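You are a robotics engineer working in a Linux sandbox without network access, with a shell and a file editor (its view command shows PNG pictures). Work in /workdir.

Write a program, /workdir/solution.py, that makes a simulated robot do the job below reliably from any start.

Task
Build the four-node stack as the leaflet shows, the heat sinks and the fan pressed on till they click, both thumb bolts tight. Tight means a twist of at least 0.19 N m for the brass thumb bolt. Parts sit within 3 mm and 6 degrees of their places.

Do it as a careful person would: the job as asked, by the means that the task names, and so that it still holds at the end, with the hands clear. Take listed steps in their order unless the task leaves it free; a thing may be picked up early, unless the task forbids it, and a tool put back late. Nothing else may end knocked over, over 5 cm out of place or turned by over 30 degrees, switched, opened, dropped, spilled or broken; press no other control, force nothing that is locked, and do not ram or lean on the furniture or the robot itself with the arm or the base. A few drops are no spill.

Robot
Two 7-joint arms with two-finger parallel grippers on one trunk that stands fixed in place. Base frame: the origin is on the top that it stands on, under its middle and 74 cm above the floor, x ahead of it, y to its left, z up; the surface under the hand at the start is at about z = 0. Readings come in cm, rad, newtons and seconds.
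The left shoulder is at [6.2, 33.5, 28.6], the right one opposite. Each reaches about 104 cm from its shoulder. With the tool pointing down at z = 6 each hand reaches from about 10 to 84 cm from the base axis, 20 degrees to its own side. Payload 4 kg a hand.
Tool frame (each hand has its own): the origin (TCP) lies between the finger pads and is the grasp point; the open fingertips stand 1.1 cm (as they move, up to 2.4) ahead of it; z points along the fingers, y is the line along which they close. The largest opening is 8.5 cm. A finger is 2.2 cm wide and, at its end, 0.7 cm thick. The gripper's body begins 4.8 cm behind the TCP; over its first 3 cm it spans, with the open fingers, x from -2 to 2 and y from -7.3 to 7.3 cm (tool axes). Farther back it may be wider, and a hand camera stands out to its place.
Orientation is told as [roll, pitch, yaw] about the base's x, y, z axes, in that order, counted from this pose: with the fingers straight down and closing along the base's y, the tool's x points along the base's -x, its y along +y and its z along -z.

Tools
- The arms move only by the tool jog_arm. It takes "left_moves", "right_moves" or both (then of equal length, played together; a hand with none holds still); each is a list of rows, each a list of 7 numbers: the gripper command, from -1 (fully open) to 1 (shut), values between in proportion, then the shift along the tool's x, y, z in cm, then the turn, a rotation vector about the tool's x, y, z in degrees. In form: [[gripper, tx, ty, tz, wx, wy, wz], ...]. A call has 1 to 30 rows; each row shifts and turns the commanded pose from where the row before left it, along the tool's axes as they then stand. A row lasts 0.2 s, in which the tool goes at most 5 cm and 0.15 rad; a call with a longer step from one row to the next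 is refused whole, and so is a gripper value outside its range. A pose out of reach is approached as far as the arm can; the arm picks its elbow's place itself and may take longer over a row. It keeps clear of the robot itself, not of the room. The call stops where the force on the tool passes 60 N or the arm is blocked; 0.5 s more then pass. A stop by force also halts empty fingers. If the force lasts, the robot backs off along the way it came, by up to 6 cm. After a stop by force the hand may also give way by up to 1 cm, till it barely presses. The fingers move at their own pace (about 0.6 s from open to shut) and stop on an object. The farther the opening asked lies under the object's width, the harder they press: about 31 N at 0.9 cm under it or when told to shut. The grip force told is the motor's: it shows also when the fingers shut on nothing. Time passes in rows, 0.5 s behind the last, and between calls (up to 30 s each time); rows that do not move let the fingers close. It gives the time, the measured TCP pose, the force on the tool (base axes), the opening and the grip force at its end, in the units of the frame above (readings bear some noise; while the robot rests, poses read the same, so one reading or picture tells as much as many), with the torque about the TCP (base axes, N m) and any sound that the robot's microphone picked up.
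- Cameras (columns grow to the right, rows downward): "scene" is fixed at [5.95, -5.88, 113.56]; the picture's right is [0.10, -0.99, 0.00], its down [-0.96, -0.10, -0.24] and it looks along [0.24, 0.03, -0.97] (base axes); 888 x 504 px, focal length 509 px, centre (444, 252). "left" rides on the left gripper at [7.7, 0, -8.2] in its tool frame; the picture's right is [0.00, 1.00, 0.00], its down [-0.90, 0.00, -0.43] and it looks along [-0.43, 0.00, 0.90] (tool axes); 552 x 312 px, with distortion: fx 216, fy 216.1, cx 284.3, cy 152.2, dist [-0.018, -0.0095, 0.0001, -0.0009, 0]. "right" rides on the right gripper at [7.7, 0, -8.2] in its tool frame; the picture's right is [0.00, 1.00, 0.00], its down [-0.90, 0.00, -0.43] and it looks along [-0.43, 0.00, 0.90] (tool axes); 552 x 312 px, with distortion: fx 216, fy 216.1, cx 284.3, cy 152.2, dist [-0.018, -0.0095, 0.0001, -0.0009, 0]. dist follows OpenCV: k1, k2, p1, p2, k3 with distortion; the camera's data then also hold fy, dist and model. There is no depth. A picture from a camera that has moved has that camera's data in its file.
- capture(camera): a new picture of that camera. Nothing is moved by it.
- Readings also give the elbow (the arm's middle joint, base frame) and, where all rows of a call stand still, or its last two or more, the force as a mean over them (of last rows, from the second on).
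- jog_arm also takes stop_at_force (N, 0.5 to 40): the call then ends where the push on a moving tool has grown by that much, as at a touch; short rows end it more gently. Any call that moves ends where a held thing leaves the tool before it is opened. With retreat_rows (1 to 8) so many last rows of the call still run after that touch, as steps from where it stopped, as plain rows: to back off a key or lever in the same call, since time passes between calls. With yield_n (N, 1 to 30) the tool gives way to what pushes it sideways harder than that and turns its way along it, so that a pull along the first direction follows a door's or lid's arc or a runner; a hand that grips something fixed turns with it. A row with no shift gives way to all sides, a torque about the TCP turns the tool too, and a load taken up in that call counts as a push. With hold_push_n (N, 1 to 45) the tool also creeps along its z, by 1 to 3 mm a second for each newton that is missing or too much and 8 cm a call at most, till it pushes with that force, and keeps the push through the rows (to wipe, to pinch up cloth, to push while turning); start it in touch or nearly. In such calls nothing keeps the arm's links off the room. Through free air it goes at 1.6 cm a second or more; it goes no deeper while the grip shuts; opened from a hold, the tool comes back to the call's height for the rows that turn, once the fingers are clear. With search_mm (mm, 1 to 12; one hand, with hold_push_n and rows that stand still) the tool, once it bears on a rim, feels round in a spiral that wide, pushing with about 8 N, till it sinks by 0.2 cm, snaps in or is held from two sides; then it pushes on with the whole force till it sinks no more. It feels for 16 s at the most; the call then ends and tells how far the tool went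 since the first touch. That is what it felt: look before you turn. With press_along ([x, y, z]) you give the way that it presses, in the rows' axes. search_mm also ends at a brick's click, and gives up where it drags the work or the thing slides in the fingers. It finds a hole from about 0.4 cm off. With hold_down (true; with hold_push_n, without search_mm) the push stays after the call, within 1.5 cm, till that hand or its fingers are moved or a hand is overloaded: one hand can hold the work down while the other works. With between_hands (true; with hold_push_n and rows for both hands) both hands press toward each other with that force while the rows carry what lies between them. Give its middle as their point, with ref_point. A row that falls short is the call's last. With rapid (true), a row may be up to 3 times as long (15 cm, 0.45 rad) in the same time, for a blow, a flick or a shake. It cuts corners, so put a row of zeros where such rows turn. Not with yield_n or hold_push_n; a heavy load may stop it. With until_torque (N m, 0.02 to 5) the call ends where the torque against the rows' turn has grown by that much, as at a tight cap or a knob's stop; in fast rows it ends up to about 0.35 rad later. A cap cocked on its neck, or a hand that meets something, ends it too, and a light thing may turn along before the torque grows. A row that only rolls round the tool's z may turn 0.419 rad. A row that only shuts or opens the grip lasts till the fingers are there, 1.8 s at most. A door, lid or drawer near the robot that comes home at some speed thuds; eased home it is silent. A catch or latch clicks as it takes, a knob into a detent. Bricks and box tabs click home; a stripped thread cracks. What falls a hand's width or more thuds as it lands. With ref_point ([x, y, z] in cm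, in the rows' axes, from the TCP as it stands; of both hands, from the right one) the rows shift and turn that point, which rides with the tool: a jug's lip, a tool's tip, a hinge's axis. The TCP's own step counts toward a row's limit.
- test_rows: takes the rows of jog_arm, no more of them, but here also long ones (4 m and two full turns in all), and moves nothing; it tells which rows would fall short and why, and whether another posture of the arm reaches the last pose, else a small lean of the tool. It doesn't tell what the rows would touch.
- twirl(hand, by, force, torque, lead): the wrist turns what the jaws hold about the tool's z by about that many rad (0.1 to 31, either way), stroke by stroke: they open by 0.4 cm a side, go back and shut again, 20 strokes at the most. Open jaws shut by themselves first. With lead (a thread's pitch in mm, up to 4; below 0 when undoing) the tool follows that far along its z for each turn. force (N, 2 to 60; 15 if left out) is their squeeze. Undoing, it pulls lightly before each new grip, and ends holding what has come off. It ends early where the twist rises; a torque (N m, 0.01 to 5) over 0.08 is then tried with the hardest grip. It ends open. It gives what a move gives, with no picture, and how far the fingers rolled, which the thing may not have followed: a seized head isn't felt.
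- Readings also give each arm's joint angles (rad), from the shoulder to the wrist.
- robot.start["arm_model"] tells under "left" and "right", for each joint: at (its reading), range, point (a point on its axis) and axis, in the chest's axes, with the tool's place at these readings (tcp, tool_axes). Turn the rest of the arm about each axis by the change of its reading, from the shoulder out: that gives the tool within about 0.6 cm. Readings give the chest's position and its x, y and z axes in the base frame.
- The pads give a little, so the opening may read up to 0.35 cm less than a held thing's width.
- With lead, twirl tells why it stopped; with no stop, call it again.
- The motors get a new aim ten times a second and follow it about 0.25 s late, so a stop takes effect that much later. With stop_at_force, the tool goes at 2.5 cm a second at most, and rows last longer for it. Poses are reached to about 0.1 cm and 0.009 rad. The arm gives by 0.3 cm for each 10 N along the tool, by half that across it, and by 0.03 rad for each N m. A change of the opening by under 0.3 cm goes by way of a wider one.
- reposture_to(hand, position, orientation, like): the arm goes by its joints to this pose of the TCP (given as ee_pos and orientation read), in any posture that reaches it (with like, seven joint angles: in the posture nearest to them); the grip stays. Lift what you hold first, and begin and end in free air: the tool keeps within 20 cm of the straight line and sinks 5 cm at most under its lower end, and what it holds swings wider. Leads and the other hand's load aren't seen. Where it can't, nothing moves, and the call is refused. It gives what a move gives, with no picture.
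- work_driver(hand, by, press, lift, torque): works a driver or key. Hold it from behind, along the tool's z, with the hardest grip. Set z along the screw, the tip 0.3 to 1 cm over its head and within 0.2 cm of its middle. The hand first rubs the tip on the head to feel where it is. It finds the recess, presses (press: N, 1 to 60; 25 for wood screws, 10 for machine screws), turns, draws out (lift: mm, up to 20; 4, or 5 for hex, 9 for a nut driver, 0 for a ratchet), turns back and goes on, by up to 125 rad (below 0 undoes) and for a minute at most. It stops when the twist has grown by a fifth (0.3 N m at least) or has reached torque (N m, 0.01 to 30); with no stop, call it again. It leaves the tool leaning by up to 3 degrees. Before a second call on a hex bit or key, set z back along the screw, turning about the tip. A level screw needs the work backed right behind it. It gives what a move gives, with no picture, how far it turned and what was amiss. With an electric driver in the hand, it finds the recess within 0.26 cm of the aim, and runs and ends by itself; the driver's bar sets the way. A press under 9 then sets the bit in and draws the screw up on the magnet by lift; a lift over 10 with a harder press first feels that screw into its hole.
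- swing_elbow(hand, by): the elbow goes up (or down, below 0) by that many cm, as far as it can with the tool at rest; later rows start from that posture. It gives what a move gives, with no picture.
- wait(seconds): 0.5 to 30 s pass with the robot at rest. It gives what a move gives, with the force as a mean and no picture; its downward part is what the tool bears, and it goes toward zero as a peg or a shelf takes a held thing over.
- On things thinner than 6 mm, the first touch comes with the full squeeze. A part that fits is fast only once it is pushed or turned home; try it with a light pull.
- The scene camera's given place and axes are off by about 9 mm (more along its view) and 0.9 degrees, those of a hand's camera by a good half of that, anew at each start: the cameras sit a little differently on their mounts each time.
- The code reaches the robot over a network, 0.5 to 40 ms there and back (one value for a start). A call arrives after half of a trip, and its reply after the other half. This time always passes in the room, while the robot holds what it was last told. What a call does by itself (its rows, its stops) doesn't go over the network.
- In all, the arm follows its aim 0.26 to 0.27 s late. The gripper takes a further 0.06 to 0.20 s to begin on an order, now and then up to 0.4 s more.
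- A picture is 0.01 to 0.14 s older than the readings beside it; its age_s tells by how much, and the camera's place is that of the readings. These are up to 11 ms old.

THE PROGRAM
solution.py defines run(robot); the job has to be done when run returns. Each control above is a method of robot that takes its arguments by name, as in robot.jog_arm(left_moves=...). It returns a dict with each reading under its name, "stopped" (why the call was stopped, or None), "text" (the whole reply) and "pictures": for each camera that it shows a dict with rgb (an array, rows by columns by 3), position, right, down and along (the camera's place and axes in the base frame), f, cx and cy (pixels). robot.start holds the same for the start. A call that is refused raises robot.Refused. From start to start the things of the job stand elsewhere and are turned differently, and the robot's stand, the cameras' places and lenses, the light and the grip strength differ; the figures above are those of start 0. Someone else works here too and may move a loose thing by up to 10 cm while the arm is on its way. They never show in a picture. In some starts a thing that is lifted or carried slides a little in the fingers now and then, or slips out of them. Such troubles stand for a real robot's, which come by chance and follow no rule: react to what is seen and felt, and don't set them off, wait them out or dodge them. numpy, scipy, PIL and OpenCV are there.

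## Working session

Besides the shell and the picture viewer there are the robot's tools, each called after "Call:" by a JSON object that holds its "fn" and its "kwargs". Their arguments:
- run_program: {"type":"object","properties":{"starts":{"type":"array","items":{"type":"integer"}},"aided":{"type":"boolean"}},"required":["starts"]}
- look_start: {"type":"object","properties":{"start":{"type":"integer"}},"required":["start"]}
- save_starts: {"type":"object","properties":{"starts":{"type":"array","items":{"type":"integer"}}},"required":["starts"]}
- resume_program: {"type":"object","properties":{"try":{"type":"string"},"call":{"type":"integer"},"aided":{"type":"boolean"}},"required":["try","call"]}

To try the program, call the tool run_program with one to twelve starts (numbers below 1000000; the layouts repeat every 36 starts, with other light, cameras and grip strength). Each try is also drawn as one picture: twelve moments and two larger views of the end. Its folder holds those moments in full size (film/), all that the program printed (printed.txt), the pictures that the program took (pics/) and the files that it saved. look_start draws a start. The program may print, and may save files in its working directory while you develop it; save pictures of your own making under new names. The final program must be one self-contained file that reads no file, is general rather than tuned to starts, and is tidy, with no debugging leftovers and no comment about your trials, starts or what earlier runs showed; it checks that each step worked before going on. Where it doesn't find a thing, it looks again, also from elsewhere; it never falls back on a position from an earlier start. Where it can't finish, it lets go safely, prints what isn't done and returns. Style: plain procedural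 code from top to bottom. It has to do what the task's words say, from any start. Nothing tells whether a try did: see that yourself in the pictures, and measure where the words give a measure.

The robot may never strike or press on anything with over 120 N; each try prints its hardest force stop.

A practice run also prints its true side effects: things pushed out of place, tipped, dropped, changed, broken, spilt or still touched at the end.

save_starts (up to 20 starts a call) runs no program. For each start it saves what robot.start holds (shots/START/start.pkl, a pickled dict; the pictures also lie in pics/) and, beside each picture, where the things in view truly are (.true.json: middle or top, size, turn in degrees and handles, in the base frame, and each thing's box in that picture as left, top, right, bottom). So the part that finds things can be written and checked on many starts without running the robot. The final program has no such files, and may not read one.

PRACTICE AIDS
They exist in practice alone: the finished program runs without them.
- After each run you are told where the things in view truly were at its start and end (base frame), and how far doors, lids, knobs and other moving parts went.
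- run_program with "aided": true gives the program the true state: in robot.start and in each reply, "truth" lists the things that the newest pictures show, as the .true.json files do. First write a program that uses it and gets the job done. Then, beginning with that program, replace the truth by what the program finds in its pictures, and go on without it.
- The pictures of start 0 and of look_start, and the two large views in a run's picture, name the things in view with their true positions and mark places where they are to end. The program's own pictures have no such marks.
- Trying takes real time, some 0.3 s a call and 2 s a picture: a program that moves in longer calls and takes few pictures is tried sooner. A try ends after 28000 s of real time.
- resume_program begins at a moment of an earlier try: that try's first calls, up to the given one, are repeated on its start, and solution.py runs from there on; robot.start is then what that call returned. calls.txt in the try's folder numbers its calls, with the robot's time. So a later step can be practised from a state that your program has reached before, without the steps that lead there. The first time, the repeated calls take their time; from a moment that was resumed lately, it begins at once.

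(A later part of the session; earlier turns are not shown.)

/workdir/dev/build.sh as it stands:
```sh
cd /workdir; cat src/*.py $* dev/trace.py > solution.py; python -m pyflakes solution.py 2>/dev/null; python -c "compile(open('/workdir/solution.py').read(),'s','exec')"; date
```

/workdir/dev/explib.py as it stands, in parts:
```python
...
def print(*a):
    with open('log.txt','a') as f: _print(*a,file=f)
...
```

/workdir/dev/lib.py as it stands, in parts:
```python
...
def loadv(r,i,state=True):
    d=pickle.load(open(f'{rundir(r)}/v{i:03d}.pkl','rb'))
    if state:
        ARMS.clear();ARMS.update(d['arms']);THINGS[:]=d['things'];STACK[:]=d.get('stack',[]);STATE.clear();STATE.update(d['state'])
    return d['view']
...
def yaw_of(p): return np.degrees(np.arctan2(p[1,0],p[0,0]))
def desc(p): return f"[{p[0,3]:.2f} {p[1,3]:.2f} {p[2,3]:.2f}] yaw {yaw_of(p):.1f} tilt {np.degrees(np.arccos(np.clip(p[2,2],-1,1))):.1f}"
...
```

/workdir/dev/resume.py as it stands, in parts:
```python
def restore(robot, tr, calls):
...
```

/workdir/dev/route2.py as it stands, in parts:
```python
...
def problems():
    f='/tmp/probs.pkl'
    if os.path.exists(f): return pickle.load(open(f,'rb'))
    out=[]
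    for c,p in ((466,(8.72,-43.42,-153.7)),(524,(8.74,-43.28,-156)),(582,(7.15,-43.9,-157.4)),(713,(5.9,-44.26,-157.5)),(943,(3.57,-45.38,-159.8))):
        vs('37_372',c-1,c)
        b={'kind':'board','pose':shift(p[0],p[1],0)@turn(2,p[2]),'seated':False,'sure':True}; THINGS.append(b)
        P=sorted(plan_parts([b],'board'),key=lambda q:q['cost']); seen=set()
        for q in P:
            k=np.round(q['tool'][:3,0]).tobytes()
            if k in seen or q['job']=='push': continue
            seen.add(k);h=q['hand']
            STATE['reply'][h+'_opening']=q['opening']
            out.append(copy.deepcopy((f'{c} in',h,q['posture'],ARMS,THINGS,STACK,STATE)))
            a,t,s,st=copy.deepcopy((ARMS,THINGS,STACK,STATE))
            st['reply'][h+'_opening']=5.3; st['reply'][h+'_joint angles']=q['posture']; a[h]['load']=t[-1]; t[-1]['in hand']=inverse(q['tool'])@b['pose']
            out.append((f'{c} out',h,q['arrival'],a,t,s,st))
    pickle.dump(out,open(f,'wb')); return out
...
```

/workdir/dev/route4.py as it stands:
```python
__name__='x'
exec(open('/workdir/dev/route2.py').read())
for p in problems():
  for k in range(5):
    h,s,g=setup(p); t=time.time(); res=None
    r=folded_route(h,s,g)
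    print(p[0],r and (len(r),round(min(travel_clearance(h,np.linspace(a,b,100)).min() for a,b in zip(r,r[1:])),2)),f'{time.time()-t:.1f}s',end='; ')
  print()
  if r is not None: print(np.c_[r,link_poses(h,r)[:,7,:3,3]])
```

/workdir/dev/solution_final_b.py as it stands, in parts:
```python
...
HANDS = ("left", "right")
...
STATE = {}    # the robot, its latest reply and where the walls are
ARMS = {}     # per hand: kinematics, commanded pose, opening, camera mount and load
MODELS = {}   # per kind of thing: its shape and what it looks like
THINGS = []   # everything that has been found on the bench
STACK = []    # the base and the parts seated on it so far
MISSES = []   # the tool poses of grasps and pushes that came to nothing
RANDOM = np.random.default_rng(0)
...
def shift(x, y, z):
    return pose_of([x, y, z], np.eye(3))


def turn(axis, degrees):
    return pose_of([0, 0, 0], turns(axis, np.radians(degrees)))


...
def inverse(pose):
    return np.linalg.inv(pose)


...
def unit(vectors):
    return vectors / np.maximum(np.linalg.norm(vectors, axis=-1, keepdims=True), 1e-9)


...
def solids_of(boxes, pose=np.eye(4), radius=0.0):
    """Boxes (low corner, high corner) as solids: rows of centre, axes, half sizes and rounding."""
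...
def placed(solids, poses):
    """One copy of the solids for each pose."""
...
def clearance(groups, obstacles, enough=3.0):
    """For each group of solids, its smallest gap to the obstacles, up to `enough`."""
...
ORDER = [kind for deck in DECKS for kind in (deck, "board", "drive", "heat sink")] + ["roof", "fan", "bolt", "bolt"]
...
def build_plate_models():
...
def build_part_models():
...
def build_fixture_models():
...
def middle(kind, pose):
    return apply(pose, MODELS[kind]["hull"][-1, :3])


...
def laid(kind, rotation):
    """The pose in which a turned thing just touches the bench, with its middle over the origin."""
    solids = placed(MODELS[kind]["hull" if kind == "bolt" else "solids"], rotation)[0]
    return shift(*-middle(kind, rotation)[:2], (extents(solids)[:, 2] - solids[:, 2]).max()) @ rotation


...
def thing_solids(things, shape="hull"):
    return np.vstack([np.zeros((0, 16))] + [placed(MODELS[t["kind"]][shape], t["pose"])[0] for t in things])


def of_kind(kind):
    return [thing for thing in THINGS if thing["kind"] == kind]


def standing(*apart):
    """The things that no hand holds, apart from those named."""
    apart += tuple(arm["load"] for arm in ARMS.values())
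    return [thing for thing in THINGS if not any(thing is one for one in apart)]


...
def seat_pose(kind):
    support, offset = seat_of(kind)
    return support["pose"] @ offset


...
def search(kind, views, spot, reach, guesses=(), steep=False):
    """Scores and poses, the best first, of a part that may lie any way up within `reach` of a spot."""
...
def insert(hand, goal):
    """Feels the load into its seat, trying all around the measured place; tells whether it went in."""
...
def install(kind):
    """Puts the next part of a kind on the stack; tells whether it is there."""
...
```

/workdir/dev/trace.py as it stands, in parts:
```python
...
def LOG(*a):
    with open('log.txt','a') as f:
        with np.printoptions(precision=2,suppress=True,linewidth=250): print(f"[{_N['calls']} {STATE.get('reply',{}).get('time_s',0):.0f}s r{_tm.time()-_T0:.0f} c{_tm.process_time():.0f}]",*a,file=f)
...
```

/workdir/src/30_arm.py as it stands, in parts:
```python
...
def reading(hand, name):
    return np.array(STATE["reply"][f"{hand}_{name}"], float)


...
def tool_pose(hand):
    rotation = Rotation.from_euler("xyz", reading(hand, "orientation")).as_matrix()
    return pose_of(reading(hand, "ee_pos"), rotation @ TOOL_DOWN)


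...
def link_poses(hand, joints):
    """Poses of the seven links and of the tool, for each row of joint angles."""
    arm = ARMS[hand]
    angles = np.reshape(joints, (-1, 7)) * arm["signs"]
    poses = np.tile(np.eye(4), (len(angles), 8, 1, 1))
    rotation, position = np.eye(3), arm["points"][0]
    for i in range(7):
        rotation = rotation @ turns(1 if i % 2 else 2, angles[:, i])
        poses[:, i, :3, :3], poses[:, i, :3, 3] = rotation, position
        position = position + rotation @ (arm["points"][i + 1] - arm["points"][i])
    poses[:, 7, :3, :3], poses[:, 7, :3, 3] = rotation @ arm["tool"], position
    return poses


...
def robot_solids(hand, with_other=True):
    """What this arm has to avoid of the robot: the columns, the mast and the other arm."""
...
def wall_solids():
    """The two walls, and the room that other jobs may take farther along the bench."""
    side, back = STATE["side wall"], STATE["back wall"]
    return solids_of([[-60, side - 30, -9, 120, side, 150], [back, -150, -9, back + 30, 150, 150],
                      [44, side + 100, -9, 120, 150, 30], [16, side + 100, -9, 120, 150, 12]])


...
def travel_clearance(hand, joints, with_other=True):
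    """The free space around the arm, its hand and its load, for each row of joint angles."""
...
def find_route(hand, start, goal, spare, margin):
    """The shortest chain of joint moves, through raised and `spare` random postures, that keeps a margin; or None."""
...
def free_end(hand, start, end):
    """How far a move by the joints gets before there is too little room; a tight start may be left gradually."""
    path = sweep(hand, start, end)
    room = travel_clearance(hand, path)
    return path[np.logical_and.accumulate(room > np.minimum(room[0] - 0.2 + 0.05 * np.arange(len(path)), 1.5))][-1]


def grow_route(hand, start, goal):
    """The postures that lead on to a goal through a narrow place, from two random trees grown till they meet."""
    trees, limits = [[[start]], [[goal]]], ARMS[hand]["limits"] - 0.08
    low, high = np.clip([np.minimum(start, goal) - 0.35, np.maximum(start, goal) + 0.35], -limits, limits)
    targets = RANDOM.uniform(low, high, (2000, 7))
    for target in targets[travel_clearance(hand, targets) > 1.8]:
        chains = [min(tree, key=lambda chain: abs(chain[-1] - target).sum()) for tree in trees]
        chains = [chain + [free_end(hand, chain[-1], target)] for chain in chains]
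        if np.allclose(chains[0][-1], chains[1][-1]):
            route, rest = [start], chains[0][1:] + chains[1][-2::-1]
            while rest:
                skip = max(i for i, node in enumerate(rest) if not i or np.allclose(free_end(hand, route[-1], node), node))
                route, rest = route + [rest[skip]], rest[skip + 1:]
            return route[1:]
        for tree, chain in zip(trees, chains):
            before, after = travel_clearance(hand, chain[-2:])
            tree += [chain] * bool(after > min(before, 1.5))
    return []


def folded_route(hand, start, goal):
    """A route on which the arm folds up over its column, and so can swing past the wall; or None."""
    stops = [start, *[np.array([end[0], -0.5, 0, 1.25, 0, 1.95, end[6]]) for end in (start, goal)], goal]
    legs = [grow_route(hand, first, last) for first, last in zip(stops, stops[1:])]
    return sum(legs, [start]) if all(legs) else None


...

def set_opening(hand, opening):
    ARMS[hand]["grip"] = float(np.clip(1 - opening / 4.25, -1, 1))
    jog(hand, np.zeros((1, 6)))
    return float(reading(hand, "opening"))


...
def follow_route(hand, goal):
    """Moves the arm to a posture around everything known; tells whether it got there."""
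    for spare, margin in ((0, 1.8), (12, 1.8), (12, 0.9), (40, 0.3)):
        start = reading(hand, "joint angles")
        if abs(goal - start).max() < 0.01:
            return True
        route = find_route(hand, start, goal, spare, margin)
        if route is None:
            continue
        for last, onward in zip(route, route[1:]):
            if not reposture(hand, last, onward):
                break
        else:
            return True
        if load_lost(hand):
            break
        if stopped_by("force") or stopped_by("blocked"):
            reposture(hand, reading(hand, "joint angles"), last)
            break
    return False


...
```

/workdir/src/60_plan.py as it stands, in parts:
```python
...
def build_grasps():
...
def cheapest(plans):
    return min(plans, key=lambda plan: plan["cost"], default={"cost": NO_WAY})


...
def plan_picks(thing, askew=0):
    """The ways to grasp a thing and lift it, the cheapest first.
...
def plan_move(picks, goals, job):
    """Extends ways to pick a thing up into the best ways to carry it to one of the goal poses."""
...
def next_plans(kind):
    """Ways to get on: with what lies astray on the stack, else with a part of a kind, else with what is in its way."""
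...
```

```bash
cd /workdir && python - <<'E'
import sys; sys.path.insert(0,'dev'); from sub import *
put('30_','grow_route','''def shortened(hand, route):
    """The postures after a route's first, without those that can be skipped."""
    if len(route) < 3:
        return route[1:]
    skip = max(i for i, node in enumerate(route) if i < 2 or np.allclose(free_end(hand, route[0], node), node))
    return [route[skip]] + shortened(hand, route[skip:])


def grow_route(hand, start, goal):
    """The postures that lead on to a goal through a narrow place, from two random trees grown till they meet."""
    trees, limits = [[[start]], [[goal]]], ARMS[hand]["limits"] - 0.08
    low, high = np.clip([np.minimum(start, goal) - 0.35, np.maximum(start, goal) + 0.35], -limits, limits)
    targets = RANDOM.uniform(low, high, (1000, 7))
    for target in targets[travel_clearance(hand, targets) > 1.8]:
        chains = [min(tree, key=lambda chain: abs(chain[-1] - target).sum()) for tree in trees]
        chains = [chain + [free_end(hand, chain[-1], target)] for chain in chains]
        if np.allclose(chains[0][-1], chains[1][-1]):
            return shortened(hand, chains[0] + chains[1][-2::-1])
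        for tree, chain in zip(trees, chains):
            before, after = travel_clearance(hand, chain[-2:])
            if after > min(before, 1.5):
                tree.append(chain)
    return []
''')
sub('30_','''        route = find_route(hand, start, goal, spare, margin)
''','''        route = find_route(hand, start, goal, spare, margin)
        if route is None and margin < 1:
            route = folded_route(hand, start, goal)
            LOG("NOTE folded route", hand, route and len(route))  #DEV
''')
sub('30_','''    """The two walls, and the room that other jobs may take farther along the bench."""
    side, back = STATE["side wall"], STATE["back wall"]
    return solids_of([[-60, side - 30, -9, 120, side, 150], [back, -150, -9, back + 30, 150, 150],
                      [44, side + 100, -9, 120, 150, 30], [16, side + 100, -9, 120, 150, 12]])''','''    """The two walls, the room that other jobs may take farther along the bench, and the unseen room at the rear."""
    side, back = STATE["side wall"], STATE["back wall"]
    return solids_of([[-60, side - 30, -9, 120, side, 150], [back, -150, -9, back + 30, 150, 150],
                      [44, side + 100, -9, 120, 150, 30], [16, side + 100, -9, 120, 150, 12],
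                      [-90, -150, -9, -36, 150, 150]])''')
E
export OMP_NUM_THREADS=1 OPENBLAS_NUM_THREADS=1; python dev/route4.py | grep -v '^ *\['; cat dev/resume.py dev/res.py dev/again.py; grep -n "wall_solids" src/*.py | cut -c1-80
```

```text
466 in (6, np.float64(0.54)) 0.2s; 466 in (5, np.float64(0.54)) 0.1s; 466 in (6, np.float64(0.54)) 0.1s; 466 in (6, np.float64(0.49)) 0.1s; 466 in (5, np.float64(0.54)) 0.1s; 
466 out (5, np.float64(0.71)) 0.1s; 466 out (5, np.float64(0.74)) 0.1s; 466 out (5, np.float64(0.72)) 0.1s; 466 out (5, np.float64(0.74)) 0.1s; 466 out (5, np.float64(0.74)) 0.1s; 
582 in (5, np.float64(1.07)) 0.1s; 582 in (6, np.float64(1.07)) 0.2s; 582 in (5, np.float64(1.07)) 0.1s; 582 in (5, np.float64(1.07)) 0.1s; 582 in (6, np.float64(1.07)) 0.1s; 
582 out (5, np.float64(1.36)) 0.1s; 582 out (5, np.float64(1.36)) 0.2s; 582 out (5, np.float64(1.36)) 0.1s; 582 out (5, np.float64(1.36)) 0.2s; 582 out (5, np.float64(1.36)) 0.1s; 
713 in (5, np.float64(1.67)) 0.1s; 713 in (5, np.float64(1.67)) 0.1s; 713 in (5, np.float64(1.67)) 0.1s; 713 in (5, np.float64(1.66)) 0.1s; 713 in (5, np.float64(1.52)) 0.1s; 
713 out (5, np.float64(1.63)) 0.1s; 713 out (5, np.float64(1.62)) 0.1s; 713 out (5, np.float64(1.63)) 0.1s; 713 out (5, np.float64(1.5)) 0.1s; 713 out (5, np.float64(1.63)) 0.1s; 
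943 in (5, np.float64(0.95)) 0.1s; 943 in (5, np.float64(0.95)) 0.1s; 943 in (5, np.float64(0.91)) 0.2s; 943 in (5, np.float64(0.92)) 0.1s; 943 in (5, np.float64(0.95)) 0.1s; 
943 out (5, np.float64(0.95)) 0.1s; 943 out (5, np.float64(0.95)) 0.2s; 943 out (5, np.float64(0.95)) 0.1s; 943 out (5, np.float64(0.95)) 0.2s; 943 out (5, np.float64(0.95)) 0.1s; 

def restore(robot, tr, calls):
    import glob, pickle
    build_plate_models();build_part_models(); build_fixture_models(); build_grasps()
    for f in sorted(glob.glob(f'/workdir/runs/{tr}/v*.pkl')):
        d=pickle.load(open(f,'rb'))
        if d['calls']==calls: break
    else: raise Exception('no such view')
    ARMS.update(d['arms']);THINGS[:]=d['things'];STACK[:]=d['stack'];STATE.update(d['state']);STATE.update(robot=robot)
    for a in ARMS.values():
        if a['load']: a['load']['pose']=d['view']['tool']@a['load']['in hand']
    return d['view']

exec(open('/workdir/dev/resume.py').read())
def build(undone):
    robot=STATE['robot']; t=robot.start['time_s']
    import re
    cases={'025_start84':(559,559,'red deck',shift(40.35,-12.39,3.5)@turn(2,-98)@turn(0,180)),'025_start78':(663,658,'bolt',shift(54.6,-38.6,6)),'025_start129':(827,827,'fan',shift(24.55,-18.6,19)@turn(2,-94))}
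    def when(tr):
        return [int(m[1]) for m in re.finditer(r'^\[%d (\d+)s'%cases[tr][0],open(f'/workdir/runs/{tr}/log.txt').read(),re.M)][0]
    tr=min(cases,key=lambda k:abs(when(k)-t)); _,c,kind,pose=cases[tr]
    restore(robot,tr,c); STATE.update(reply=robot.start,clicked=False)
    for h in HANDS: ARMS[h]['aim']=tool_pose(h)
    for th in of_kind(kind):
        if not th['seated']: forget(th)
    LOG('NOTE case',tr)
    find_again({'kind':kind,'pose':pose,'seated':False,'sure':False,'tumbled':True})
    LOG('NOTE installed',install(kind))
exec(open('/workdir/dev/lib.py').read())
import re
build_plate_models();build_part_models();build_fixture_models()
def episodes(r):
    kind=None;ids=[];E=[];T=[]
    for l in open(rundir(r)+'/log.txt'):
        m=re.search(r'PLAN (.*?) (seat|detour|push)',l)
        if (m or ' found ' in l) and kind and len(ids)>=3: E.append((kind,ids[:4] if len(ids)<8 else ids[:3],T,l.split(']')[0]));kind=None
        if m: kind=m[1];ids=[];T=[]
        if '. jog_a' in l: ids=[];T=[]
        m=re.search(r'view (\d+)',l)
        if m: ids.append(int(m[1]))
        m=re.search(r'TRUE differs (.*?) (\[.*) by',l)
        if m and m[1]==kind: T.append(m[2])
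    return E
for r in sys.argv[1:]:
    for kind,ids,T,c in episodes(r)[:12]:
        V=[loadv(r,i) for i in ids]
        for v in V: v.pop('open',0)
        A=[];B=[]
        for v in V:
            C=camera_pose(v);d=C[:3,:3]@unit(np.array([0,-.2,1]));M=np.eye(3)-np.outer(d,d);A.append(M);B.append(M@C[:3,3])
        spot=np.linalg.lstsq(np.vstack(A),np.hstack(B),rcond=None)[0];t=time.time()
        F=search(kind,V,spot,13);o=[]
        for s,p in F:
            if not any(np.linalg.norm(middle(kind,p)-middle(kind,q))<.3 and abs(abs(p[2,2])-abs(q[2,2]))<.3 for _,q in o): o.append((s,p))
        print(r,c,kind,f'{time.time()-t:.0f}s',' | '.join(f"{s:.2f} {middle(kind,p).round(1)} t{np.degrees(np.arccos(np.clip(p[2,2],-1,1))):.0f}" for s,p in o[:2]),'T',*T[:1],flush=True)
src/30_arm.py:143:def wall_solids():
src/30_arm.py:164:    room = np.vstack([wall_solids(), bench_solids(), thing_sol
src/30_arm.py:170:    room = np.vstack([wall_solids(), robot_solids(hand, False)
src/60_plan.py:94:    room = np.vstack([thing_solids(others, "solids"), *knobs, 
src/60_plan.py:227:    room = np.vstack([thing_solids(standing(thing)), wall_sol
src/60_plan.py:302:    room = np.vstack([thing_solids(standing(thing), "solids")
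```

```bash
cd /workdir && cat > dev/moved.py <<'E'
exec(open('/workdir/dev/lib.py').read()); build_plate_models();build_part_models();build_fixture_models();build_grasps()
import re
R=np.random.default_rng(int(sys.argv[1]))
runs=[d for d in glob.glob('/workdir/runs/03[0127]_*')]
def route(h,s,g):
    for spare, margin in ((0, 1.8), (12, 1.8), (12, 0.9), (40, 0.3)):
        if find_route(h,s,g,spare,margin) is not None: return ''
        if margin<1 and folded_route(h,s,g): return 'F'
    return 'X'
T0=time.time()
while time.time()-T0<float(sys.argv[2]):
    d=runs[R.integers(len(runs))]; r=d.split('/')[-1].replace('start',''); last=None; C=[]
    for l in open(d+'/log.txt'):
        m=re.search(r'  view (\d+)',l)
        if m: last=int(m[1])
        m=re.search(r'PLAN (.*?) seat',l)
        if m and m[1]!='bolt': C.append((last+1,m[1]))
    i,kind=C[R.integers(len(C))]; loadv(r,i)
    if any(a['load'] for a in ARMS.values()) or ORDER[len(STACK)-1]!=kind: continue
    MISSES.clear()
    c=[t for t in of_kind(kind) if not t['seated']]
    if not c: continue
    th=c[R.integers(len(c))]
    for o in c:
        if o is not th: o['seated']=True
    room=np.vstack([thing_solids(standing(th)),wall_solids(),robot_solids('left',False)])
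    room[-6:,15]-=1.2
    p0=th['pose']
    for k in range(50):
        p=shift(*(middle(kind,p0)*[1,1,0]+R.uniform(3,10)*turn(2,R.uniform(0,360))[:3,0]))@turn(2,yaw_of(p0)+R.uniform(-30,30))@laid(kind,np.eye(4))
        if .3<clearance(placed(MODELS[kind]['hull'],p),room)[0]: break
    else: continue
    th['pose']=p; out=[]; t=time.time(); res='LOOP'
    if cheapest(plan_move(plan_picks(th),seat_pose(kind)[None],'seat'))['cost']<3: print('easy',flush=True); continue
    for step in range(8):
        plan=cheapest(next_plans(kind))
        if 'thing' not in plan: res='NOWAY'; break
        h=plan['hand']; o=plan['thing']; rep=STATE['reply']
        for hh in HANDS: rep[hh+'_joint angles']=np.array([.3 if hh=='left' else 0,-.25,0,1.05,0,1.9,0])
        rep[h+'_opening']=plan['opening']; tag=route(h,reading(h,'joint angles'),plan['posture'])
        if plan['job']!='push':
            ARMS[h]['load']=o; o['in hand']=inverse(plan['tool'])@o['pose']; rep[h+'_opening']=plan['grasp']['width']
            tag+=route(h,plan['posture'],plan['arrival']).lower(); ARMS[h]['load']=None
        out.append(f"{plan['job']}{'' if o is th else ':'+o['kind']}/{h[0]}/{plan['cost']:.0f}{tag}")
        if 'x' in tag.lower(): MISSES.append(plan['tool']); continue
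        if plan['job']=='seat': res='ok'; break
        o['pose']=plan['goal']
        if plan['job']=='push': o['shoved']=unit(plan['stroke'])
    print(res,r,i,kind,desc(p),*out,f'{time.time()-t:.0f}s',flush=True)
E
export OMP_NUM_THREADS=1 OPENBLAS_NUM_THREADS=1; (nohup nice python dev/moved.py 1 1000 > /tmp/mv1.txt 2>&1 &) ; 
cat > dev/res.py <<'E'

exec(open('/workdir/dev/resume.py').read())
def build(undone):
    robot=STATE['robot']
    restore(robot,'037_start372',466); STATE.update(reply=robot.start,clicked=False)
    for h in HANDS: ARMS[h]['aim']=tool_pose(h)
    THINGS.append({'kind':'board','pose':shift(8.72,-43.42,0)@turn(2,-153.7),'seated':False,'sure':True,'tumbled':False,'score':.3})
    LOG('NOTE installed',install('board'))
E
sh dev/build.sh dev/res.py; sleep 20; cat /tmp/mv1.txt
```

```text
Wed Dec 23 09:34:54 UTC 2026
easy
easy
easy
easy
easy
NOWAY 030_284 61 drive [59.67 -24.16 0.00] yaw 37.3 tilt 0.0 detour:bolt/l/8 16s
easy
easy
easy
ok 030_282 34 heat sink [47.34 -43.01 0.00] yaw -169.4 tilt 0.0 detour/r/6 seat/r/1 1s
easy
easy
easy
easy
easy
easy
```

Call:
{"fn": "resume_program", "kwargs": {"try": "037_start372", "call": 466}}

```text
start 372: the program ran to its end; ended at 1061 s after 55 calls; force stops 0; side effects: none; picture: runs/038_start372/film.png
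truly, at the start (base frame, cm): stack base middle [23.0, -14.6, 1.0], turned -89.0 degrees; blue deck middle [37.5, 17.8, 1.7], turned -91.0 degrees; node board middle [17.1, -28.9, 2.4], turned 103.0 degrees; silver drive middle [60.0, -42.4, 1.1], turned -155.0 degrees; green deck middle [14.8, 1.9, 1.7], turned -101.0 degrees; node board middle [15.6, -42.5, 2.0], turned -150.0 degrees; silver drive middle [42.0, -28.5, 1.6], turned 1.0 degrees; yellow deck middle [22.7, 17.0, 1.7], turned -93.0 degrees; node board middle [30.4, -28.0, 2.1], turned 23.0 degrees; silver drive middle [35.4, -37.9, 0.6], turned 94.0 degrees; red deck middle [33.8, 0.7, 1.7], turned -92.0 degrees; node board middle [38.3, -49.6, 2.0], turned -110.0 degrees; silver drive middle [58.3, -53.2, 1.1], turned 35.0 degrees; white roof middle [41.2, -14.6, 0.6], turned -94.0 degrees; black heat sink middle [61.3, -47.7, 0.7], turned -86.0 degrees; black heat sink middle [20.1, -53.1, 0.7], turned 96.0 degrees
truly, at the end (base frame, cm): stack base middle [23.0, -14.6, 1.0], turned -89.0 degrees; blue deck middle [23.0, -14.6, 3.1], turned -89.0 degrees; node board middle [21.4, -14.6, 5.8], turned -89.0 degrees; green deck middle [23.1, -14.6, 5.9], turned -89.0 degrees; node board middle [21.4, -14.7, 11.4], turned -89.0 degrees; yellow deck middle [23.1, -14.6, 8.7], turned -89.0 degrees; node board middle [21.3, -14.7, 3.0], turned -89.0 degrees; silver drive middle [35.4, -37.9, 0.6], turned 94.0 degrees; red deck middle [23.1, -14.6, 11.5], turned -89.0 degrees; node board middle [21.4, -14.7, 8.6], turned -89.0 degrees; white roof middle [41.2, -14.6, 0.6], turned -94.0 degrees; black heat sink middle [20.1, -53.1, 0.7], turned 96.0 degrees; brass thumb bolt middle [48.9, -44.6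, 7.8], turned -93.0 degrees; brass thumb bolt middle [48.5, -49.7, 7.8], turned -93.0 degrees
Not done: fit the blue deck, fit the board, fit the drive, fit the heat sink, fit the green deck, fit the board, fit the drive, fit the heat sink, fit the yellow deck, fit the board, fit the drive, fit the heat sink, fit the red deck, fit the board, fit the drive, fit the heat sink, fit the roof, fit the fan, fit the bolt, fit the bolt, tighten a bolt, tighten a bolt
```

```bash
cd /workdir; grep -v "  view" runs/038_start372/log.txt | cut -c1-200 | head -40; grep -c easy /tmp/mv1.txt; grep -v easy /tmp/mv1.txt
```

```text
[0 938s r431 c3] PLAN board detour  right 6.7 [8.72 -43.42 0.00] yaw -153.7 tilt 0.0 to [33.72 9.65 0.00] yaw -60.5 tilt 0.0  tool [3.90 0.13 2.67] yaw 4.3 tilt 148.0 6.2 
[1 938s r432 c3]   . jog_a r [ 23.13 -36.67  13.48] [-32.   14.8 -20.2] F [-0.2 -0.1  0.3] o 6.15  
[1 941s r433 c4] NOTE folded route right 6
[2 941s r435 c4]   . repos r [ 33.55 -30.29  35.57] [ -9.7  -5.3 -31.7] F [ 0.4  0.1 -0.4] o 6.15  dq=0.04 
[3 944s r436 c4]   . repos r [ 19.9  -29.1   60.56] [ 20.3 -15.8 -37.8] F [ 0.2 -0.1 -0.6] o 6.15  dq=0.03 
[4 946s r438 c4]   . repos r [ 11.5  -46.36  60.51] [ 18.9  17.  161.6] F [ 0.4 -0.5  0. ] o 6.15  dq=0.02 
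[5 950s r440 c4]   . repos r [ -6.66 -40.05  60.5 ] [-15.8  20.  -10.7] F [ 0.   0.5 -0.5] o 6.15  dq=0.01 
[6 955s r440 c4]   . repos r [-20.95 -18.08  41.27] [ 13.4  19.7 -20.1] F [-0.1  0.4 -0.3] o 6.15  dq=0.09 
[7 958s r441 c4]   . repos r [-22.23 -39.54  23.4 ] [12.1  5.4  7.5] F [ 0.6 -0.8  0.9] o 6.15  dq=0.15 
[8 960s r442 c4]   . repos r [ -3.62 -49.42  10.02] [  0.9 -12.6  27. ] F [ 0.4 -0.1 -0.5] o 6.15  dq=0.04 
[9 962s r443 c4]   . repos r [  5.36 -45.2    7.69] [ -0.1 -32.   30.5] F [ 0.6 -0.6  0. ] o 6.15  dq=0.06 
[11 964s r444 c4] last look board 0.32 [ 1.08 -1.17 -0.    0.   -0.   -0.26]
[12 964s r445 c4]   . jog_a r [  5.18 -45.2    2.69] [ -0.2 -32.   30.5] F [-0.4 -0.6  0.2] o 6.15  {'stop_at_force': 6}
[13 967s r446 c4]   . jog_a r [  5.17 -45.18   2.72] [ -0.1 -32.   30.5] F [-1.2 -0.7  0. ] o 5.29  
[14 968s r447 c4]   . jog_a r [  5.12 -45.2    7.54] [ -0.2 -31.9  30.5] F [-0.5 -0.7 -0.3] o 5.29  {'stop_at_force': 15}
[14 971s r448 c4] NOTE folded route right 6
[15 971s r451 c4]   . repos r [-28.63 -42.12  20.39] [-17.4  -2.3 -58.8] F [-0.2  0.  -0.9] o 5.29  dq=0.01 
[16 976s r452 c4]   . repos r [-10.08 -31.24  18.93] [21.3 -4.1 -1.6] F [-0.1  0.2 -1.4] o 5.29  dq=0.33 
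[17 979s r455 c4]   . repos r [ -6.41 -40.43  60.5 ] [-14.1  21.2  -5.2] F [ 0.8  0.6 -1. ] o 5.23  dq=0.01 
[18 982s r457 c4]   . repos r [ 13.74 -45.18  60.55] [-17.7  18.2  76. ] F [-0.2  1.6 -0.6] o 5.23  dq=0.00 
[19 987s r460 c4]   . repos r [ 18.01 -24.92  60.47] [-20.7  14.7 157.3] F [-0.5  0.2 -0.9] o 5.23  dq=0.04 
[20 992s r462 c4]   . repos r [32.59  0.14 40.04] [-20.8 -15.6 159.2] F [ 0.2 -0.7 -0.8] o 5.23  dq=0.03 
[21 994s r463 c4]   . repos r [35.98  7.51 16.28] [ -5.  -28.3 131.4] F [ 0.3  0.8 -0.8] o 0.0  dq=0.21  heard: thud, thud stopped (right hand): the held thing left the tool; the commanded pose is now
[22 996s r464 c4]   . jog_a r [36.07  7.48 16.47] [ -5.3 -28.3 131.6] F [-0.4  0.2  0.7] o 6.22  
[23 997s r465 c4]   . jog_a r [35.77  7.12 21.53] [ -5.4 -28.3 131.6] F [0.3 0.6 0.4] o 6.22  {'stop_at_force': 15}
[24 1000s r465 c4]   . repos r [35.38  9.06 16.62] [  0.  -15.1 139.7] F [-0.1 -0.8 -0.9] o 6.22  dq=0.00 
[27 1002s r469 c4]   . repos r [34.81 12.33 16.61] [  -0.2  -14.8 -120. ] F [-0.5 -0.1  0.8] o 6.22  dq=0.04 
[30 1008s r471 c4]   . repos r [31.73 11.14 16.67] [  0.2 -15.  -20. ] F [ 0.2 -0.3  0.7] o 6.22  dq=0.03 
[32 1014s r478 c10] found again board 13 0.31 [33.04 6.23 -0.00] yaw -37.3 tilt 0.0 [33.08  6.2   0.83]
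[32 1014s r478 c10] PLAN board seat  left 0.4 [33.04 6.23 -0.00] yaw -37.3 tilt 0.0   tool [3.00 0.05 2.40] yaw 0.0 tilt 180.0 6.0 
[33 1014s r480 c10]   . jog_a l [30.32 40.37 63.26] [ 25.   -2.9 -66.8] F [ 0.6 -0.6 -0.2] o 6.0  
[34 1021s r482 c10]   . repos r [ 48.58 -17.7   43.41] [ 13.6  -7.  -73.7] F [0.  0.8 0.1] o 6.22  dq=0.01 
[35 1023s r483 c10]   . repos r [ 30.21 -40.37  63.26] [  25.     3.8 -115.3] F [ 0.4 -0.6  1. ] o 6.22  dq=0.02 
[36 1026s r484 c10]   . repos l [49.65 22.31 37.02] [   9.8    7.8 -141.3] F [-0.2  0.4 -0.3] o 6.0  dq=0.05 
[37 1029s r485 c10]   . repos l [35.45  4.41  7.38] [ -0.2   0.1 142.6] F [0.6 0.5 0.1] o 6.0  dq=0.02 
[39 1033s r486 c10] last look board 0.3 [ 0.25 -0.76 -0.    0.   -0.    0.1 ]
[40 1033s r487 c10]   . jog_a l [35.44  4.35  2.43] [ -0.2   0.1 142.8] F [-0.7  0.3  0.4] o 6.0  {'stop_at_force': 6}
[41 1035s r488 c10]   . jog_a l [35.43  4.36  2.42] [ -0.2   0.1 142.7] F [ 0.   0.3 -0.1] o 5.23  
[42 1037s r489 c10]   . jog_a l [35.42  4.37  7.39] [ -0.2   0.1 142.7] F [ 0.1 -1.  -0.2] o 5.23  {'stop_at_force': 15}
[43 1040s r490 c10]   . repos l [35.44  4.37 19.46] [ -0.2   0.2 143.3] F [-0.2 -0.3 -1.5] o 5.23  dq=0.01 
211
NOWAY 030_284 61 drive [59.67 -24.16 0.00] yaw 37.3 tilt 0.0 detour:bolt/l/8 16s
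ok 030_282 34 heat sink [47.34 -43.01 0.00] yaw -169.4 tilt 0.0 detour/r/6 seat/r/1 1s
ok 030_280 57 heat sink [64.80 -56.67 0.00] yaw 144.0 tilt 0.0 detour/r/6 seat/l/1 3s
ok 031_309 58 drive [63.89 -57.23 0.00] yaw 20.7 tilt 0.0 detour/r/5f seat/l/1 3s
ok 032_334 31 heat sink [24.15 -71.76 0.00] yaw 20.8 tilt 0.0 seat/r/4 0s
NOWAY 037_363 76 drive [60.63 -15.00 0.00] yaw 70.8 tilt 0.0 9s
ok 030_281 89 heat sink [47.58 -47.56 0.00] yaw 136.6 tilt 0.0 detour/r/8 seat/r/1 2s
ok 032_336 74 board [11.26 -48.79 0.00] yaw 180.0 tilt 0.0 seat/r/4 0s
ok 037_372 39 heat sink [56.37 -38.99 0.00] yaw 91.9 tilt 0.0 seat/r/3 0s
ok 030_280 57 heat sink [55.03 -57.42 0.00] yaw 125.3 tilt 0.0 push/r/14 push/r/14 push/r/11 detour/r/7f seat/l/1 44s
ok 032_336 41 board [7.53 -44.05 0.00] yaw -121.9 tilt 0.0 detour/r/8 seat/l/0 1s
ok 037_466 52 board [12.31 -49.21 0.00] yaw 106.2 tilt 0.0 detour/r/5 seat/l/0 1s
ok 037_366 49 board [18.10 -35.26 0.00] yaw -100.0 tilt 0.0 seat/r/3 0s
ok 037_373 36 board [14.78 -46.39 0.00] yaw 37.5 tilt 0.0 detour/l/4 seat/l/1 2s
ok 032_341 35 drive [47.73 -62.70 0.00] yaw -8.1 tilt 0.0 detour/r/7 seat/l/1 2s
ok 032_333 47 heat sink [28.28 -61.19 0.00] yaw 86.0 tilt 0.0 detour/r/5 seat/l/1 1s
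ok 037_373 57 heat sink [34.93 -51.89 0.00] yaw 68.3 tilt 0.0 seat/r/4 0s
ok 037_369 64 heat sink [21.69 -62.37 0.00] yaw 131.4 tilt 0.0 detour/r/8 seat/l/1 1s
LOOP 032_351 64 drive [70.05 -39.18 0.00] yaw 5.2 tilt 0.0 detour/r/7Xx push/r/12X detour/r/10x push/r/16X detour/r/13x detour/r/15Xx push/r/36 push/r/39X 207s
ok 037_366 52 drive [49.95 -41.14 0.00] yaw 99.6 tilt 0.0 detour/r/6 seat/r/1 2s
ok 031_309 28 drive [63.03 -40.57 0.00] yaw 136.7 tilt 0.0 detour/r/6f seat/l/1 3s
ok 032_358 95 fan [60.25 2.11 0.00] yaw 88.8 tilt 0.0 seat/l/4 0s
ok 037_369 69 board [16.29 -35.81 0.00] yaw 140.8 tilt 0.0 detour/r/9 seat/l/1 2s
ok 032_336 69 heat sink [34.25 -54.06 0.00] yaw 70.6 tilt 0.0 detour/r/4 seat/l/1 2s
ok 032_334 72 heat sink [58.46 -72.81 0.00] yaw 139.5 tilt 0.0 push/r/11 seat/r/5 10s
ok 031_319 93 fan [62.64 24.39 0.00] yaw 51.6 tilt 0.0 detour/l/7 seat/l/1 9s
ok 032_334 43 heat sink [60.86 -66.42 0.00] yaw 165.3 tilt 0.0 detour/r/8F seat/l/1 2s
ok 030_287 55 green deck [14.66 -2.83 0.00] yaw 46.1 tilt 0.0 seat/l/3 0s
ok 030_285 38 drive [9.76 -38.87 0.00] yaw 10.6 tilt 0.0 detour/r/9 seat/r/1 1s
ok 031_291 50 board [7.05 -24.76 0.00] yaw 11.7 tilt 0.0 seat/l/3 1s
ok 031_307 35 drive [53.58 -70.45 0.00] yaw 73.0 tilt 0.0 detour:bolt/r/11f detour/r/10 seat/r/2 14s
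ok 030_257 38 heat sink [38.65 -42.14 0.00] yaw 148.0 tilt 0.0 detour/l/8 seat/l/1 2s
ok 030_287 117 heat sink [19.47 -32.64 0.00] yaw 91.0 tilt 0.0 seat/r/7 4s
ok 032_347 21 board [15.75 -39.12 0.00] yaw 124.2 tilt 0.0 detour/l/6 seat/r/1 1s
ok 030_257 38 heat sink [37.70 -41.77 0.00] yaw 160.9 tilt 0.0 detour/l/7 seat/l/1 1s
ok 032_341 43 board [29.54 -58.49 0.00] yaw -169.8 tilt 0.0 detour/r/5 seat/l/1 2s
ok 037_466 70 drive [55.91 -43.88 0.00] yaw 19.6 tilt 0.0 detour/r/6 seat/l/1 3s
ok 032_348 48 drive [31.09 -53.71 0.00] yaw 161.7 tilt 0.0 detour/r/5 seat/l/1 2s
ok 031_311 68 heat sink [17.62 -38.49 0.00] yaw 24.5 tilt 0.0 detour/l/8 seat/l/1 1s
ok 032_351 35 heat sink [35.70 -55.82 0.00] yaw 140.1 tilt 0.0 detour/r/5 seat/l/1 1s
ok 030_282 78 heat sink [55.15 -42.42 0.00] yaw 9.8 tilt 0.0 push/r/13 push/l/18 push/l/14 push/l/14 push/r/14 detour/r/8 seat/r/1 89s
ok 037_361 49 heat sink [50.88 -35.66 0.00] yaw 30.1 tilt 0.0 detour/r/6 seat/r/1 2s
ok 031_309 55 board [11.68 -57.42 0.00] yaw 27.8 tilt 0.0 detour/r/4 seat/l/0 2s
ok 031_291 68 drive [61.39 -22.33 0.00] yaw 72.0 tilt 0.0 detour:bolt/l/9 detour/r/7 seat/r/1 35s
ok 037_361 65 fan [61.55 29.19 0.00] yaw 92.8 tilt 0.0 detour/l/6 seat/l/1 1s
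ok 032_333 47 heat sink [33.69 -58.71 0.00] yaw 129.8 tilt 0.0 detour/r/4 seat/l/1 1s
ok 031_289 65 fan [61.84 26.71 0.00] yaw 84.3 tilt 0.0 detour/l/6 seat/l/1 2s
NOWAY 030_284 46 drive [60.51 -23.42 0.00] yaw 49.9 tilt 0.0 detour:bolt/l/8 17s
ok 037_369 34 heat sink [33.89 -59.70 0.00] yaw 78.2 tilt 0.0 detour/r/4 seat/l/1 1s
ok 032_358 37 board [15.71 -48.33 0.00] yaw 95.9 tilt 0.0 seat/r/4 0s
ok 031_313 49 board [15.58 -51.78 0.00] yaw 37.9 tilt 0.0 seat/r/4 0s
ok 032_345 57 heat sink [47.97 -58.99 0.00] yaw 132.6 tilt 0.0 detour/r/4 seat/l/1 2s
ok 037_373 51 board [13.05 -48.27 0.00] yaw 39.6 tilt 0.0 detour/r/7 seat/l/1 2s
NOWAY 030_257 54 board [14.58 -41.38 0.00] yaw 175.4 tilt 0.0 push/l/35 push/l/20 push/l/18 push/l/18 push/l/38 21s
ok 031_296 41 drive [25.78 -40.41 0.00] yaw 13.0 tilt 0.0 detour/l/6 seat/l/1 2s
ok 037_371 69 heat sink [53.63 -40.44 0.00] yaw 5.7 tilt 0.0 detour/r/6 seat/l/1 2s
ok 030_257 54 board [16.88 -39.44 0.00] yaw 175.2 tilt 0.0 push/l/8 detour/l/4 seat/l/1 14s
ok 032_345 54 drive [54.48 -40.45 0.00] yaw 166.4 tilt 0.0 seat/r/4 0s
ok 032_351 71 heat sink [59.61 -57.34 0.00] yaw 102.8 tilt 0.0 detour/r/9 seat/l/1 1s
ok 030_281 44 heat sink [58.94 -37.35 0.00] yaw -4.5 tilt 0.0 detour/r/7 seat/l/1 2s
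ok 037_367 50 heat sink [58.34 -41.95 0.00] yaw 78.6 tilt 0.0 detour/r/7 seat/l/1 1s
ok 030_282 71 drive [64.15 -26.23 0.00] yaw 89.8 tilt 0.0 detour/r/9x detour/r/12 seat/r/1 15s
ok 031_291 86 drive [61.06 -23.99 0.00] yaw 71.0 tilt 0.0 detour/r/7 seat/l/1 4s
ok 032_334 43 heat sink [53.10 -67.42 0.00] yaw 17.2 tilt 0.0 detour/r/5 seat/r/2 1s
ok 032_345 21 board [7.06 -50.81 0.00] yaw 25.1 tilt 0.0 seat/r/3 2s
ok 031_322 69 drive [53.46 -45.92 0.00] yaw 13.1 tilt 0.0 detour/r/5 seat/l/1 2s
ok 030_254 65 heat sink [34.43 -82.39 0.00] yaw 34.6 tilt 0.0 detour/r/6 seat/r/2 1s
ok 031_300 57 board [11.38 -46.57 0.00] yaw -161.1 tilt 0.0 detour/l/7F seat/l/0 2s
ok 032_341 35 drive [64.00 -61.88 0.00] yaw -4.7 tilt 0.0 detour/r/6f seat/l/1 3s
ok 030_278 25 board [14.48 -39.19 0.00] yaw 50.3 tilt 0.0 detour/l/5 seat/l/0 1s
ok 032_333 47 heat sink [55.08 -58.56 0.00] yaw 175.3 tilt 0.0 detour/r/8 seat/l/1 2s
ok 037_372 76 drive [52.95 -51.42 0.00] yaw 48.5 tilt 0.0 detour/r/5 seat/l/1 2s
ok 030_259 33 heat sink [58.54 -42.05 0.00] yaw 93.3 tilt 0.0 detour:board/r/3 detour/r/7 seat/l/1 6s
ok 030_281 67 heat sink [61.85 -45.11 0.00] yaw 113.5 tilt 0.0 detour/r/6 seat/r/1 1s
```

```bash
cd /workdir && pkill -f moved.py; python - <<'E'
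import sys; sys.path.insert(0,'dev'); from sub import *
sub('30_','''    targets = RANDOM.uniform(low, high, (1000, 7))
''','''    targets = RANDOM.uniform(low, high, (1000, 7))
    targets = targets[np.argsort(np.linalg.norm([targets - start, targets - goal], axis=2).sum(axis=0))]
''')
sub('30_','ARMS[hand]["limits"] - 0.08','ARMS[hand]["limits"] - 0.15')
E
export OMP_NUM_THREADS=1 OPENBLAS_NUM_THREADS=1; python dev/route4.py | sed 's/np.float64//g'; grep -h -o "dq=[0-9.]*" runs/037*/log.txt | sort | uniq -c | awk '{printf "%s:%s ",$2,$1}'; grep -H "dq=0\.[3-9]\|dq=[1-9]" runs/037*/log.txt | cut -c1-230 | head -20
```

```text
466 in (6, (0.54)) 0.1s; 466 in (5, (0.54)) 0.1s; 466 in (5, (0.54)) 0.1s; 466 in (5, (0.54)) 0.1s; 466 in (6, (0.54)) 0.1s; 
[[  0.26   0.41  -0.06   2.27   0.36   1.03   2.27  23.25 -36.68  13.48]
 [  0.26  -0.5    0.     1.25   0.     1.95   2.27  19.96 -29.1   60.52]
 [ -2.62  -0.5    0.     1.25   0.     1.95   2.85  -6.46 -40.36  60.52]
 [ -2.79   0.05  -0.01   1.97  -0.32   1.39   2.79 -12.08 -50.15  28.57]
 [ -2.62   0.71  -0.29   2.35  -0.18   0.8    2.85   4.04 -45.8    7.57]
 [ -2.62   0.73  -0.3    2.38  -0.18   0.79   2.85   5.4  -44.97   7.58]]
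466 out (5, (0.74)) 0.1s; 466 out (5, (0.68)) 0.1s; 466 out (5, (0.73)) 0.1s; 466 out (5, (0.74)) 0.1s; 466 out (5, (0.72)) 0.1s; 
[[ -2.62   0.73  -0.3    2.38  -0.18   0.79   2.85   5.4  -44.97   7.58]
 [ -2.87  -0.17  -0.15   1.96  -0.1    1.46   2.8  -10.98 -44.15  32.26]
 [ -2.62  -0.5    0.     1.25   0.     1.95   2.85  -6.46 -40.36  60.52]
 [  0.39  -0.5    0.     1.25   0.     1.95   2.49  19.36 -27.39  60.52]
 [  0.39   0.83  -0.     1.82  -1.11   0.91   2.49  39.74   4.6    7.59]]
582 in (6, (1.07)) 0.1s; 582 in (6, (1.07)) 0.1s; 582 in (6, (1.07)) 0.1s; 582 in (6, (1.07)) 0.2s; 582 in (5, (1.07)) 0.1s; 
[[ -0.28   0.69  -0.01   2.08   0.23   1.24   0.1   19.21 -43.23  11.92]
 [ -0.28  -0.5    0.     1.25   0.     1.95   0.1   19.95 -36.88  60.51]
 [ -2.56  -0.5    0.     1.25   0.     1.95  -0.34  -5.97 -41.12  60.51]
 [ -2.68  -0.24  -0.08   1.91  -0.1    1.46  -0.6  -10.87 -46.86  35.55]
 [ -2.56   0.55  -0.3    2.46  -0.16   0.66  -0.34   3.59 -45.46   7.69]]
582 out (6, (1.36)) 0.1s; 582 out (5, (1.36)) 0.2s; 582 out (6, (1.36)) 0.2s; 582 out (6, (1.36)) 0.1s; 582 out (5, (1.35)) 0.1s; 
[[ -2.56   0.55  -0.3    2.46  -0.16   0.66  -0.34   3.59 -45.46   7.69]
 [ -2.7    0.14   0.03   2.28   0.01   0.95  -0.53 -12.22 -40.86  16.47]
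 [ -2.56  -0.5    0.     1.25   0.     1.95  -0.34  -5.97 -41.12  60.51]
 [  0.41  -0.5    0.     1.25   0.     1.95  -0.83  19.25 -27.14  60.52]
 [  0.41   0.63  -0.     2.09  -1.28   0.53  -0.83  40.69  -1.63   7.7 ]]
713 in (5, (1.67)) 0.1s; 713 in (5, (1.52)) 0.1s; 713 in (5, (1.63)) 0.1s; 713 in (5, (1.53)) 0.1s; 713 in (5, (1.67)) 0.1s; 
[[ -0.02   0.13  -0.01   2.11   0.19   1.4    0.28  21.3  -38.75  24.09]
 [ -0.02  -0.5    0.     1.25   0.     1.95   0.28  20.48 -33.17  60.51]
 [ -2.58  -0.5    0.     1.25   0.     1.95  -0.34  -6.13 -40.88  60.51]
 [ -2.71  -0.02  -0.11   2.27   0.16   1.11  -0.33 -10.69 -37.93  20.79]
 [ -2.58   0.56  -0.3    2.44  -0.14   0.68  -0.34   2.7  -45.66   7.69]]
713 out (6, (1.52)) 0.1s; 713 out (5, (1.63)) 0.1s; 713 out (5, (1.63)) 0.1s; 713 out (5, (1.48)) 0.1s; 713 out (5, (1.6)) 0.1s; 
[[ -2.58   0.56  -0.3    2.44  -0.14   0.68  -0.34   2.7  -45.66   7.69]
 [ -2.8   -0.06   0.07   1.88   0.16   1.33  -0.39 -22.09 -35.73  32.13]
 [ -2.58  -0.5    0.     1.25   0.     1.95  -0.34  -6.13 -40.88  60.51]
 [  0.55  -0.5    0.     1.25   0.     1.95  -0.81  18.26 -25.29  60.52]
 [  0.55   0.77  -0.     1.71  -0.68   0.95  -0.81  35.22   3.7    7.69]]
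943 in (6, (0.95)) 0.1s; 943 in (5, (0.94)) 0.1s; 943 in (5, (0.94)) 0.1s; 943 in (5, (0.95)) 0.1s; 943 in (6, (0.92)) 0.1s; 
[[ -0.1    0.11  -0.09   2.13   0.19   1.41   0.28  20.36 -38.79  24.18]
 [ -0.1   -0.5    0.     1.25   0.     1.95   0.28  20.41 -34.38  60.51]
 [ -2.4   -0.5    0.     1.25   0.     1.95  -0.12  -4.62 -42.83  60.51]
 [ -2.71   0.33  -0.02   2.04  -0.27   1.45   0.01  -5.53 -47.83  22.67]
 [ -2.48   0.2   -0.01   2.23  -0.26   0.96  -0.12  -6.89 -51.77  16.59]
 [ -2.4    0.54  -0.     2.38  -0.29   0.77  -0.12   0.32 -46.65   7.68]]
943 out (6, (0.93)) 0.1s; 943 out (5, (0.95)) 0.1s; 943 out (5, (0.95)) 0.1s; 943 out (6, (0.95)) 0.1s; 943 out (5, (0.89)) 0.1s; 
[[ -2.4    0.54  -0.     2.38  -0.29   0.77  -0.12   0.32 -46.65   7.68]
 [ -2.53   0.01   0.06   2.06  -0.2    1.19  -0.18 -12.14 -50.91  25.54]
 [ -2.4   -0.5    0.     1.25   0.     1.95  -0.12  -4.62 -42.83  60.51]
 [  0.52  -0.5    0.     1.25   0.     1.95  -0.88  18.47 -25.63  60.52]
 [  0.52   0.65  -0.     2.04  -1.18   0.56  -0.88  37.51   3.     7.7 ]]
dq=0.00:182 dq=0.01:682 dq=0.02:472 dq=0.03:299 dq=0.04:221 dq=0.05:133 dq=0.06:61 dq=0.07:42 dq=0.08:32 dq=0.09:19 dq=0.10:22 dq=0.11:11 dq=0.12:12 dq=0.13:6 dq=0.14:6 dq=0.15:5 dq=0.16:4 dq=0.17:2 dq=0.18:3 dq=0.19:3 dq=0.20:4 dq=0.23:2 dq=0.24:1 dq=0.28:3 dq=0.33:2 dq=0.42:1 dq=1.07:1 dq=1.23:1 dq=1.41:1 runs/037_start363/log.txt:[13 20s r16 c2]   . repos r [ 31.66 -11.81  20.88] [-18.    0.  140.1] F [-0.6  0.   0.3] o 8.53  dq=0.33 
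runs/037_start363/log.txt:[326 653s r816 c97]   . repos r [ 59.41 -29.7   20.72] [   4.    15.1 -148.4] F [0.7 0.8 1.7] o 0.0  dq=0.33  heard: thud stopped (right hand): the held thing left the tool; the commanded pose is now the 
runs/037_start364/log.txt:[267 551s r687 c88]   . repos r [28.09 31.67  9.66] [  -0.2    0.1 -177.9] F [ 1.3 -0.6  1.5] o 0.03  dq=1.23  stopped (right hand): the held thing left the tool; the commanded pose is now the measured on
runs/037_start364/log.txt:[348 711s r806 c98]   . repos r [ 51.   -30.65  21.07] [   4.9    9.6 -171.2] F [-2.3  7.3 -1.3] o 0.0  dq=0.42  heard: thud stopped (right hand): the held thing left the tool; the commanded pose is now t
runs/037_start364/log.txt:[757 1628s r1521 c217]   . repos l [44.33 18.64 13.68] [  0.    0.2 120.8] F [-1.1 -2.8  1. ] o 0.0  dq=1.41  stopped (left hand): the held thing left the tool; the commanded pose is now the measured one
runs/037_start367/log.txt:[136 270s r382 c40]   . repos r [26.61  7.82 11.57] [  0.    0.3 -71.4] F [ 0.4 -1.  -0.7] o 0.03  dq=1.07  stopped (right hand): the held thing left the tool; the commanded pose is now the measured one
```

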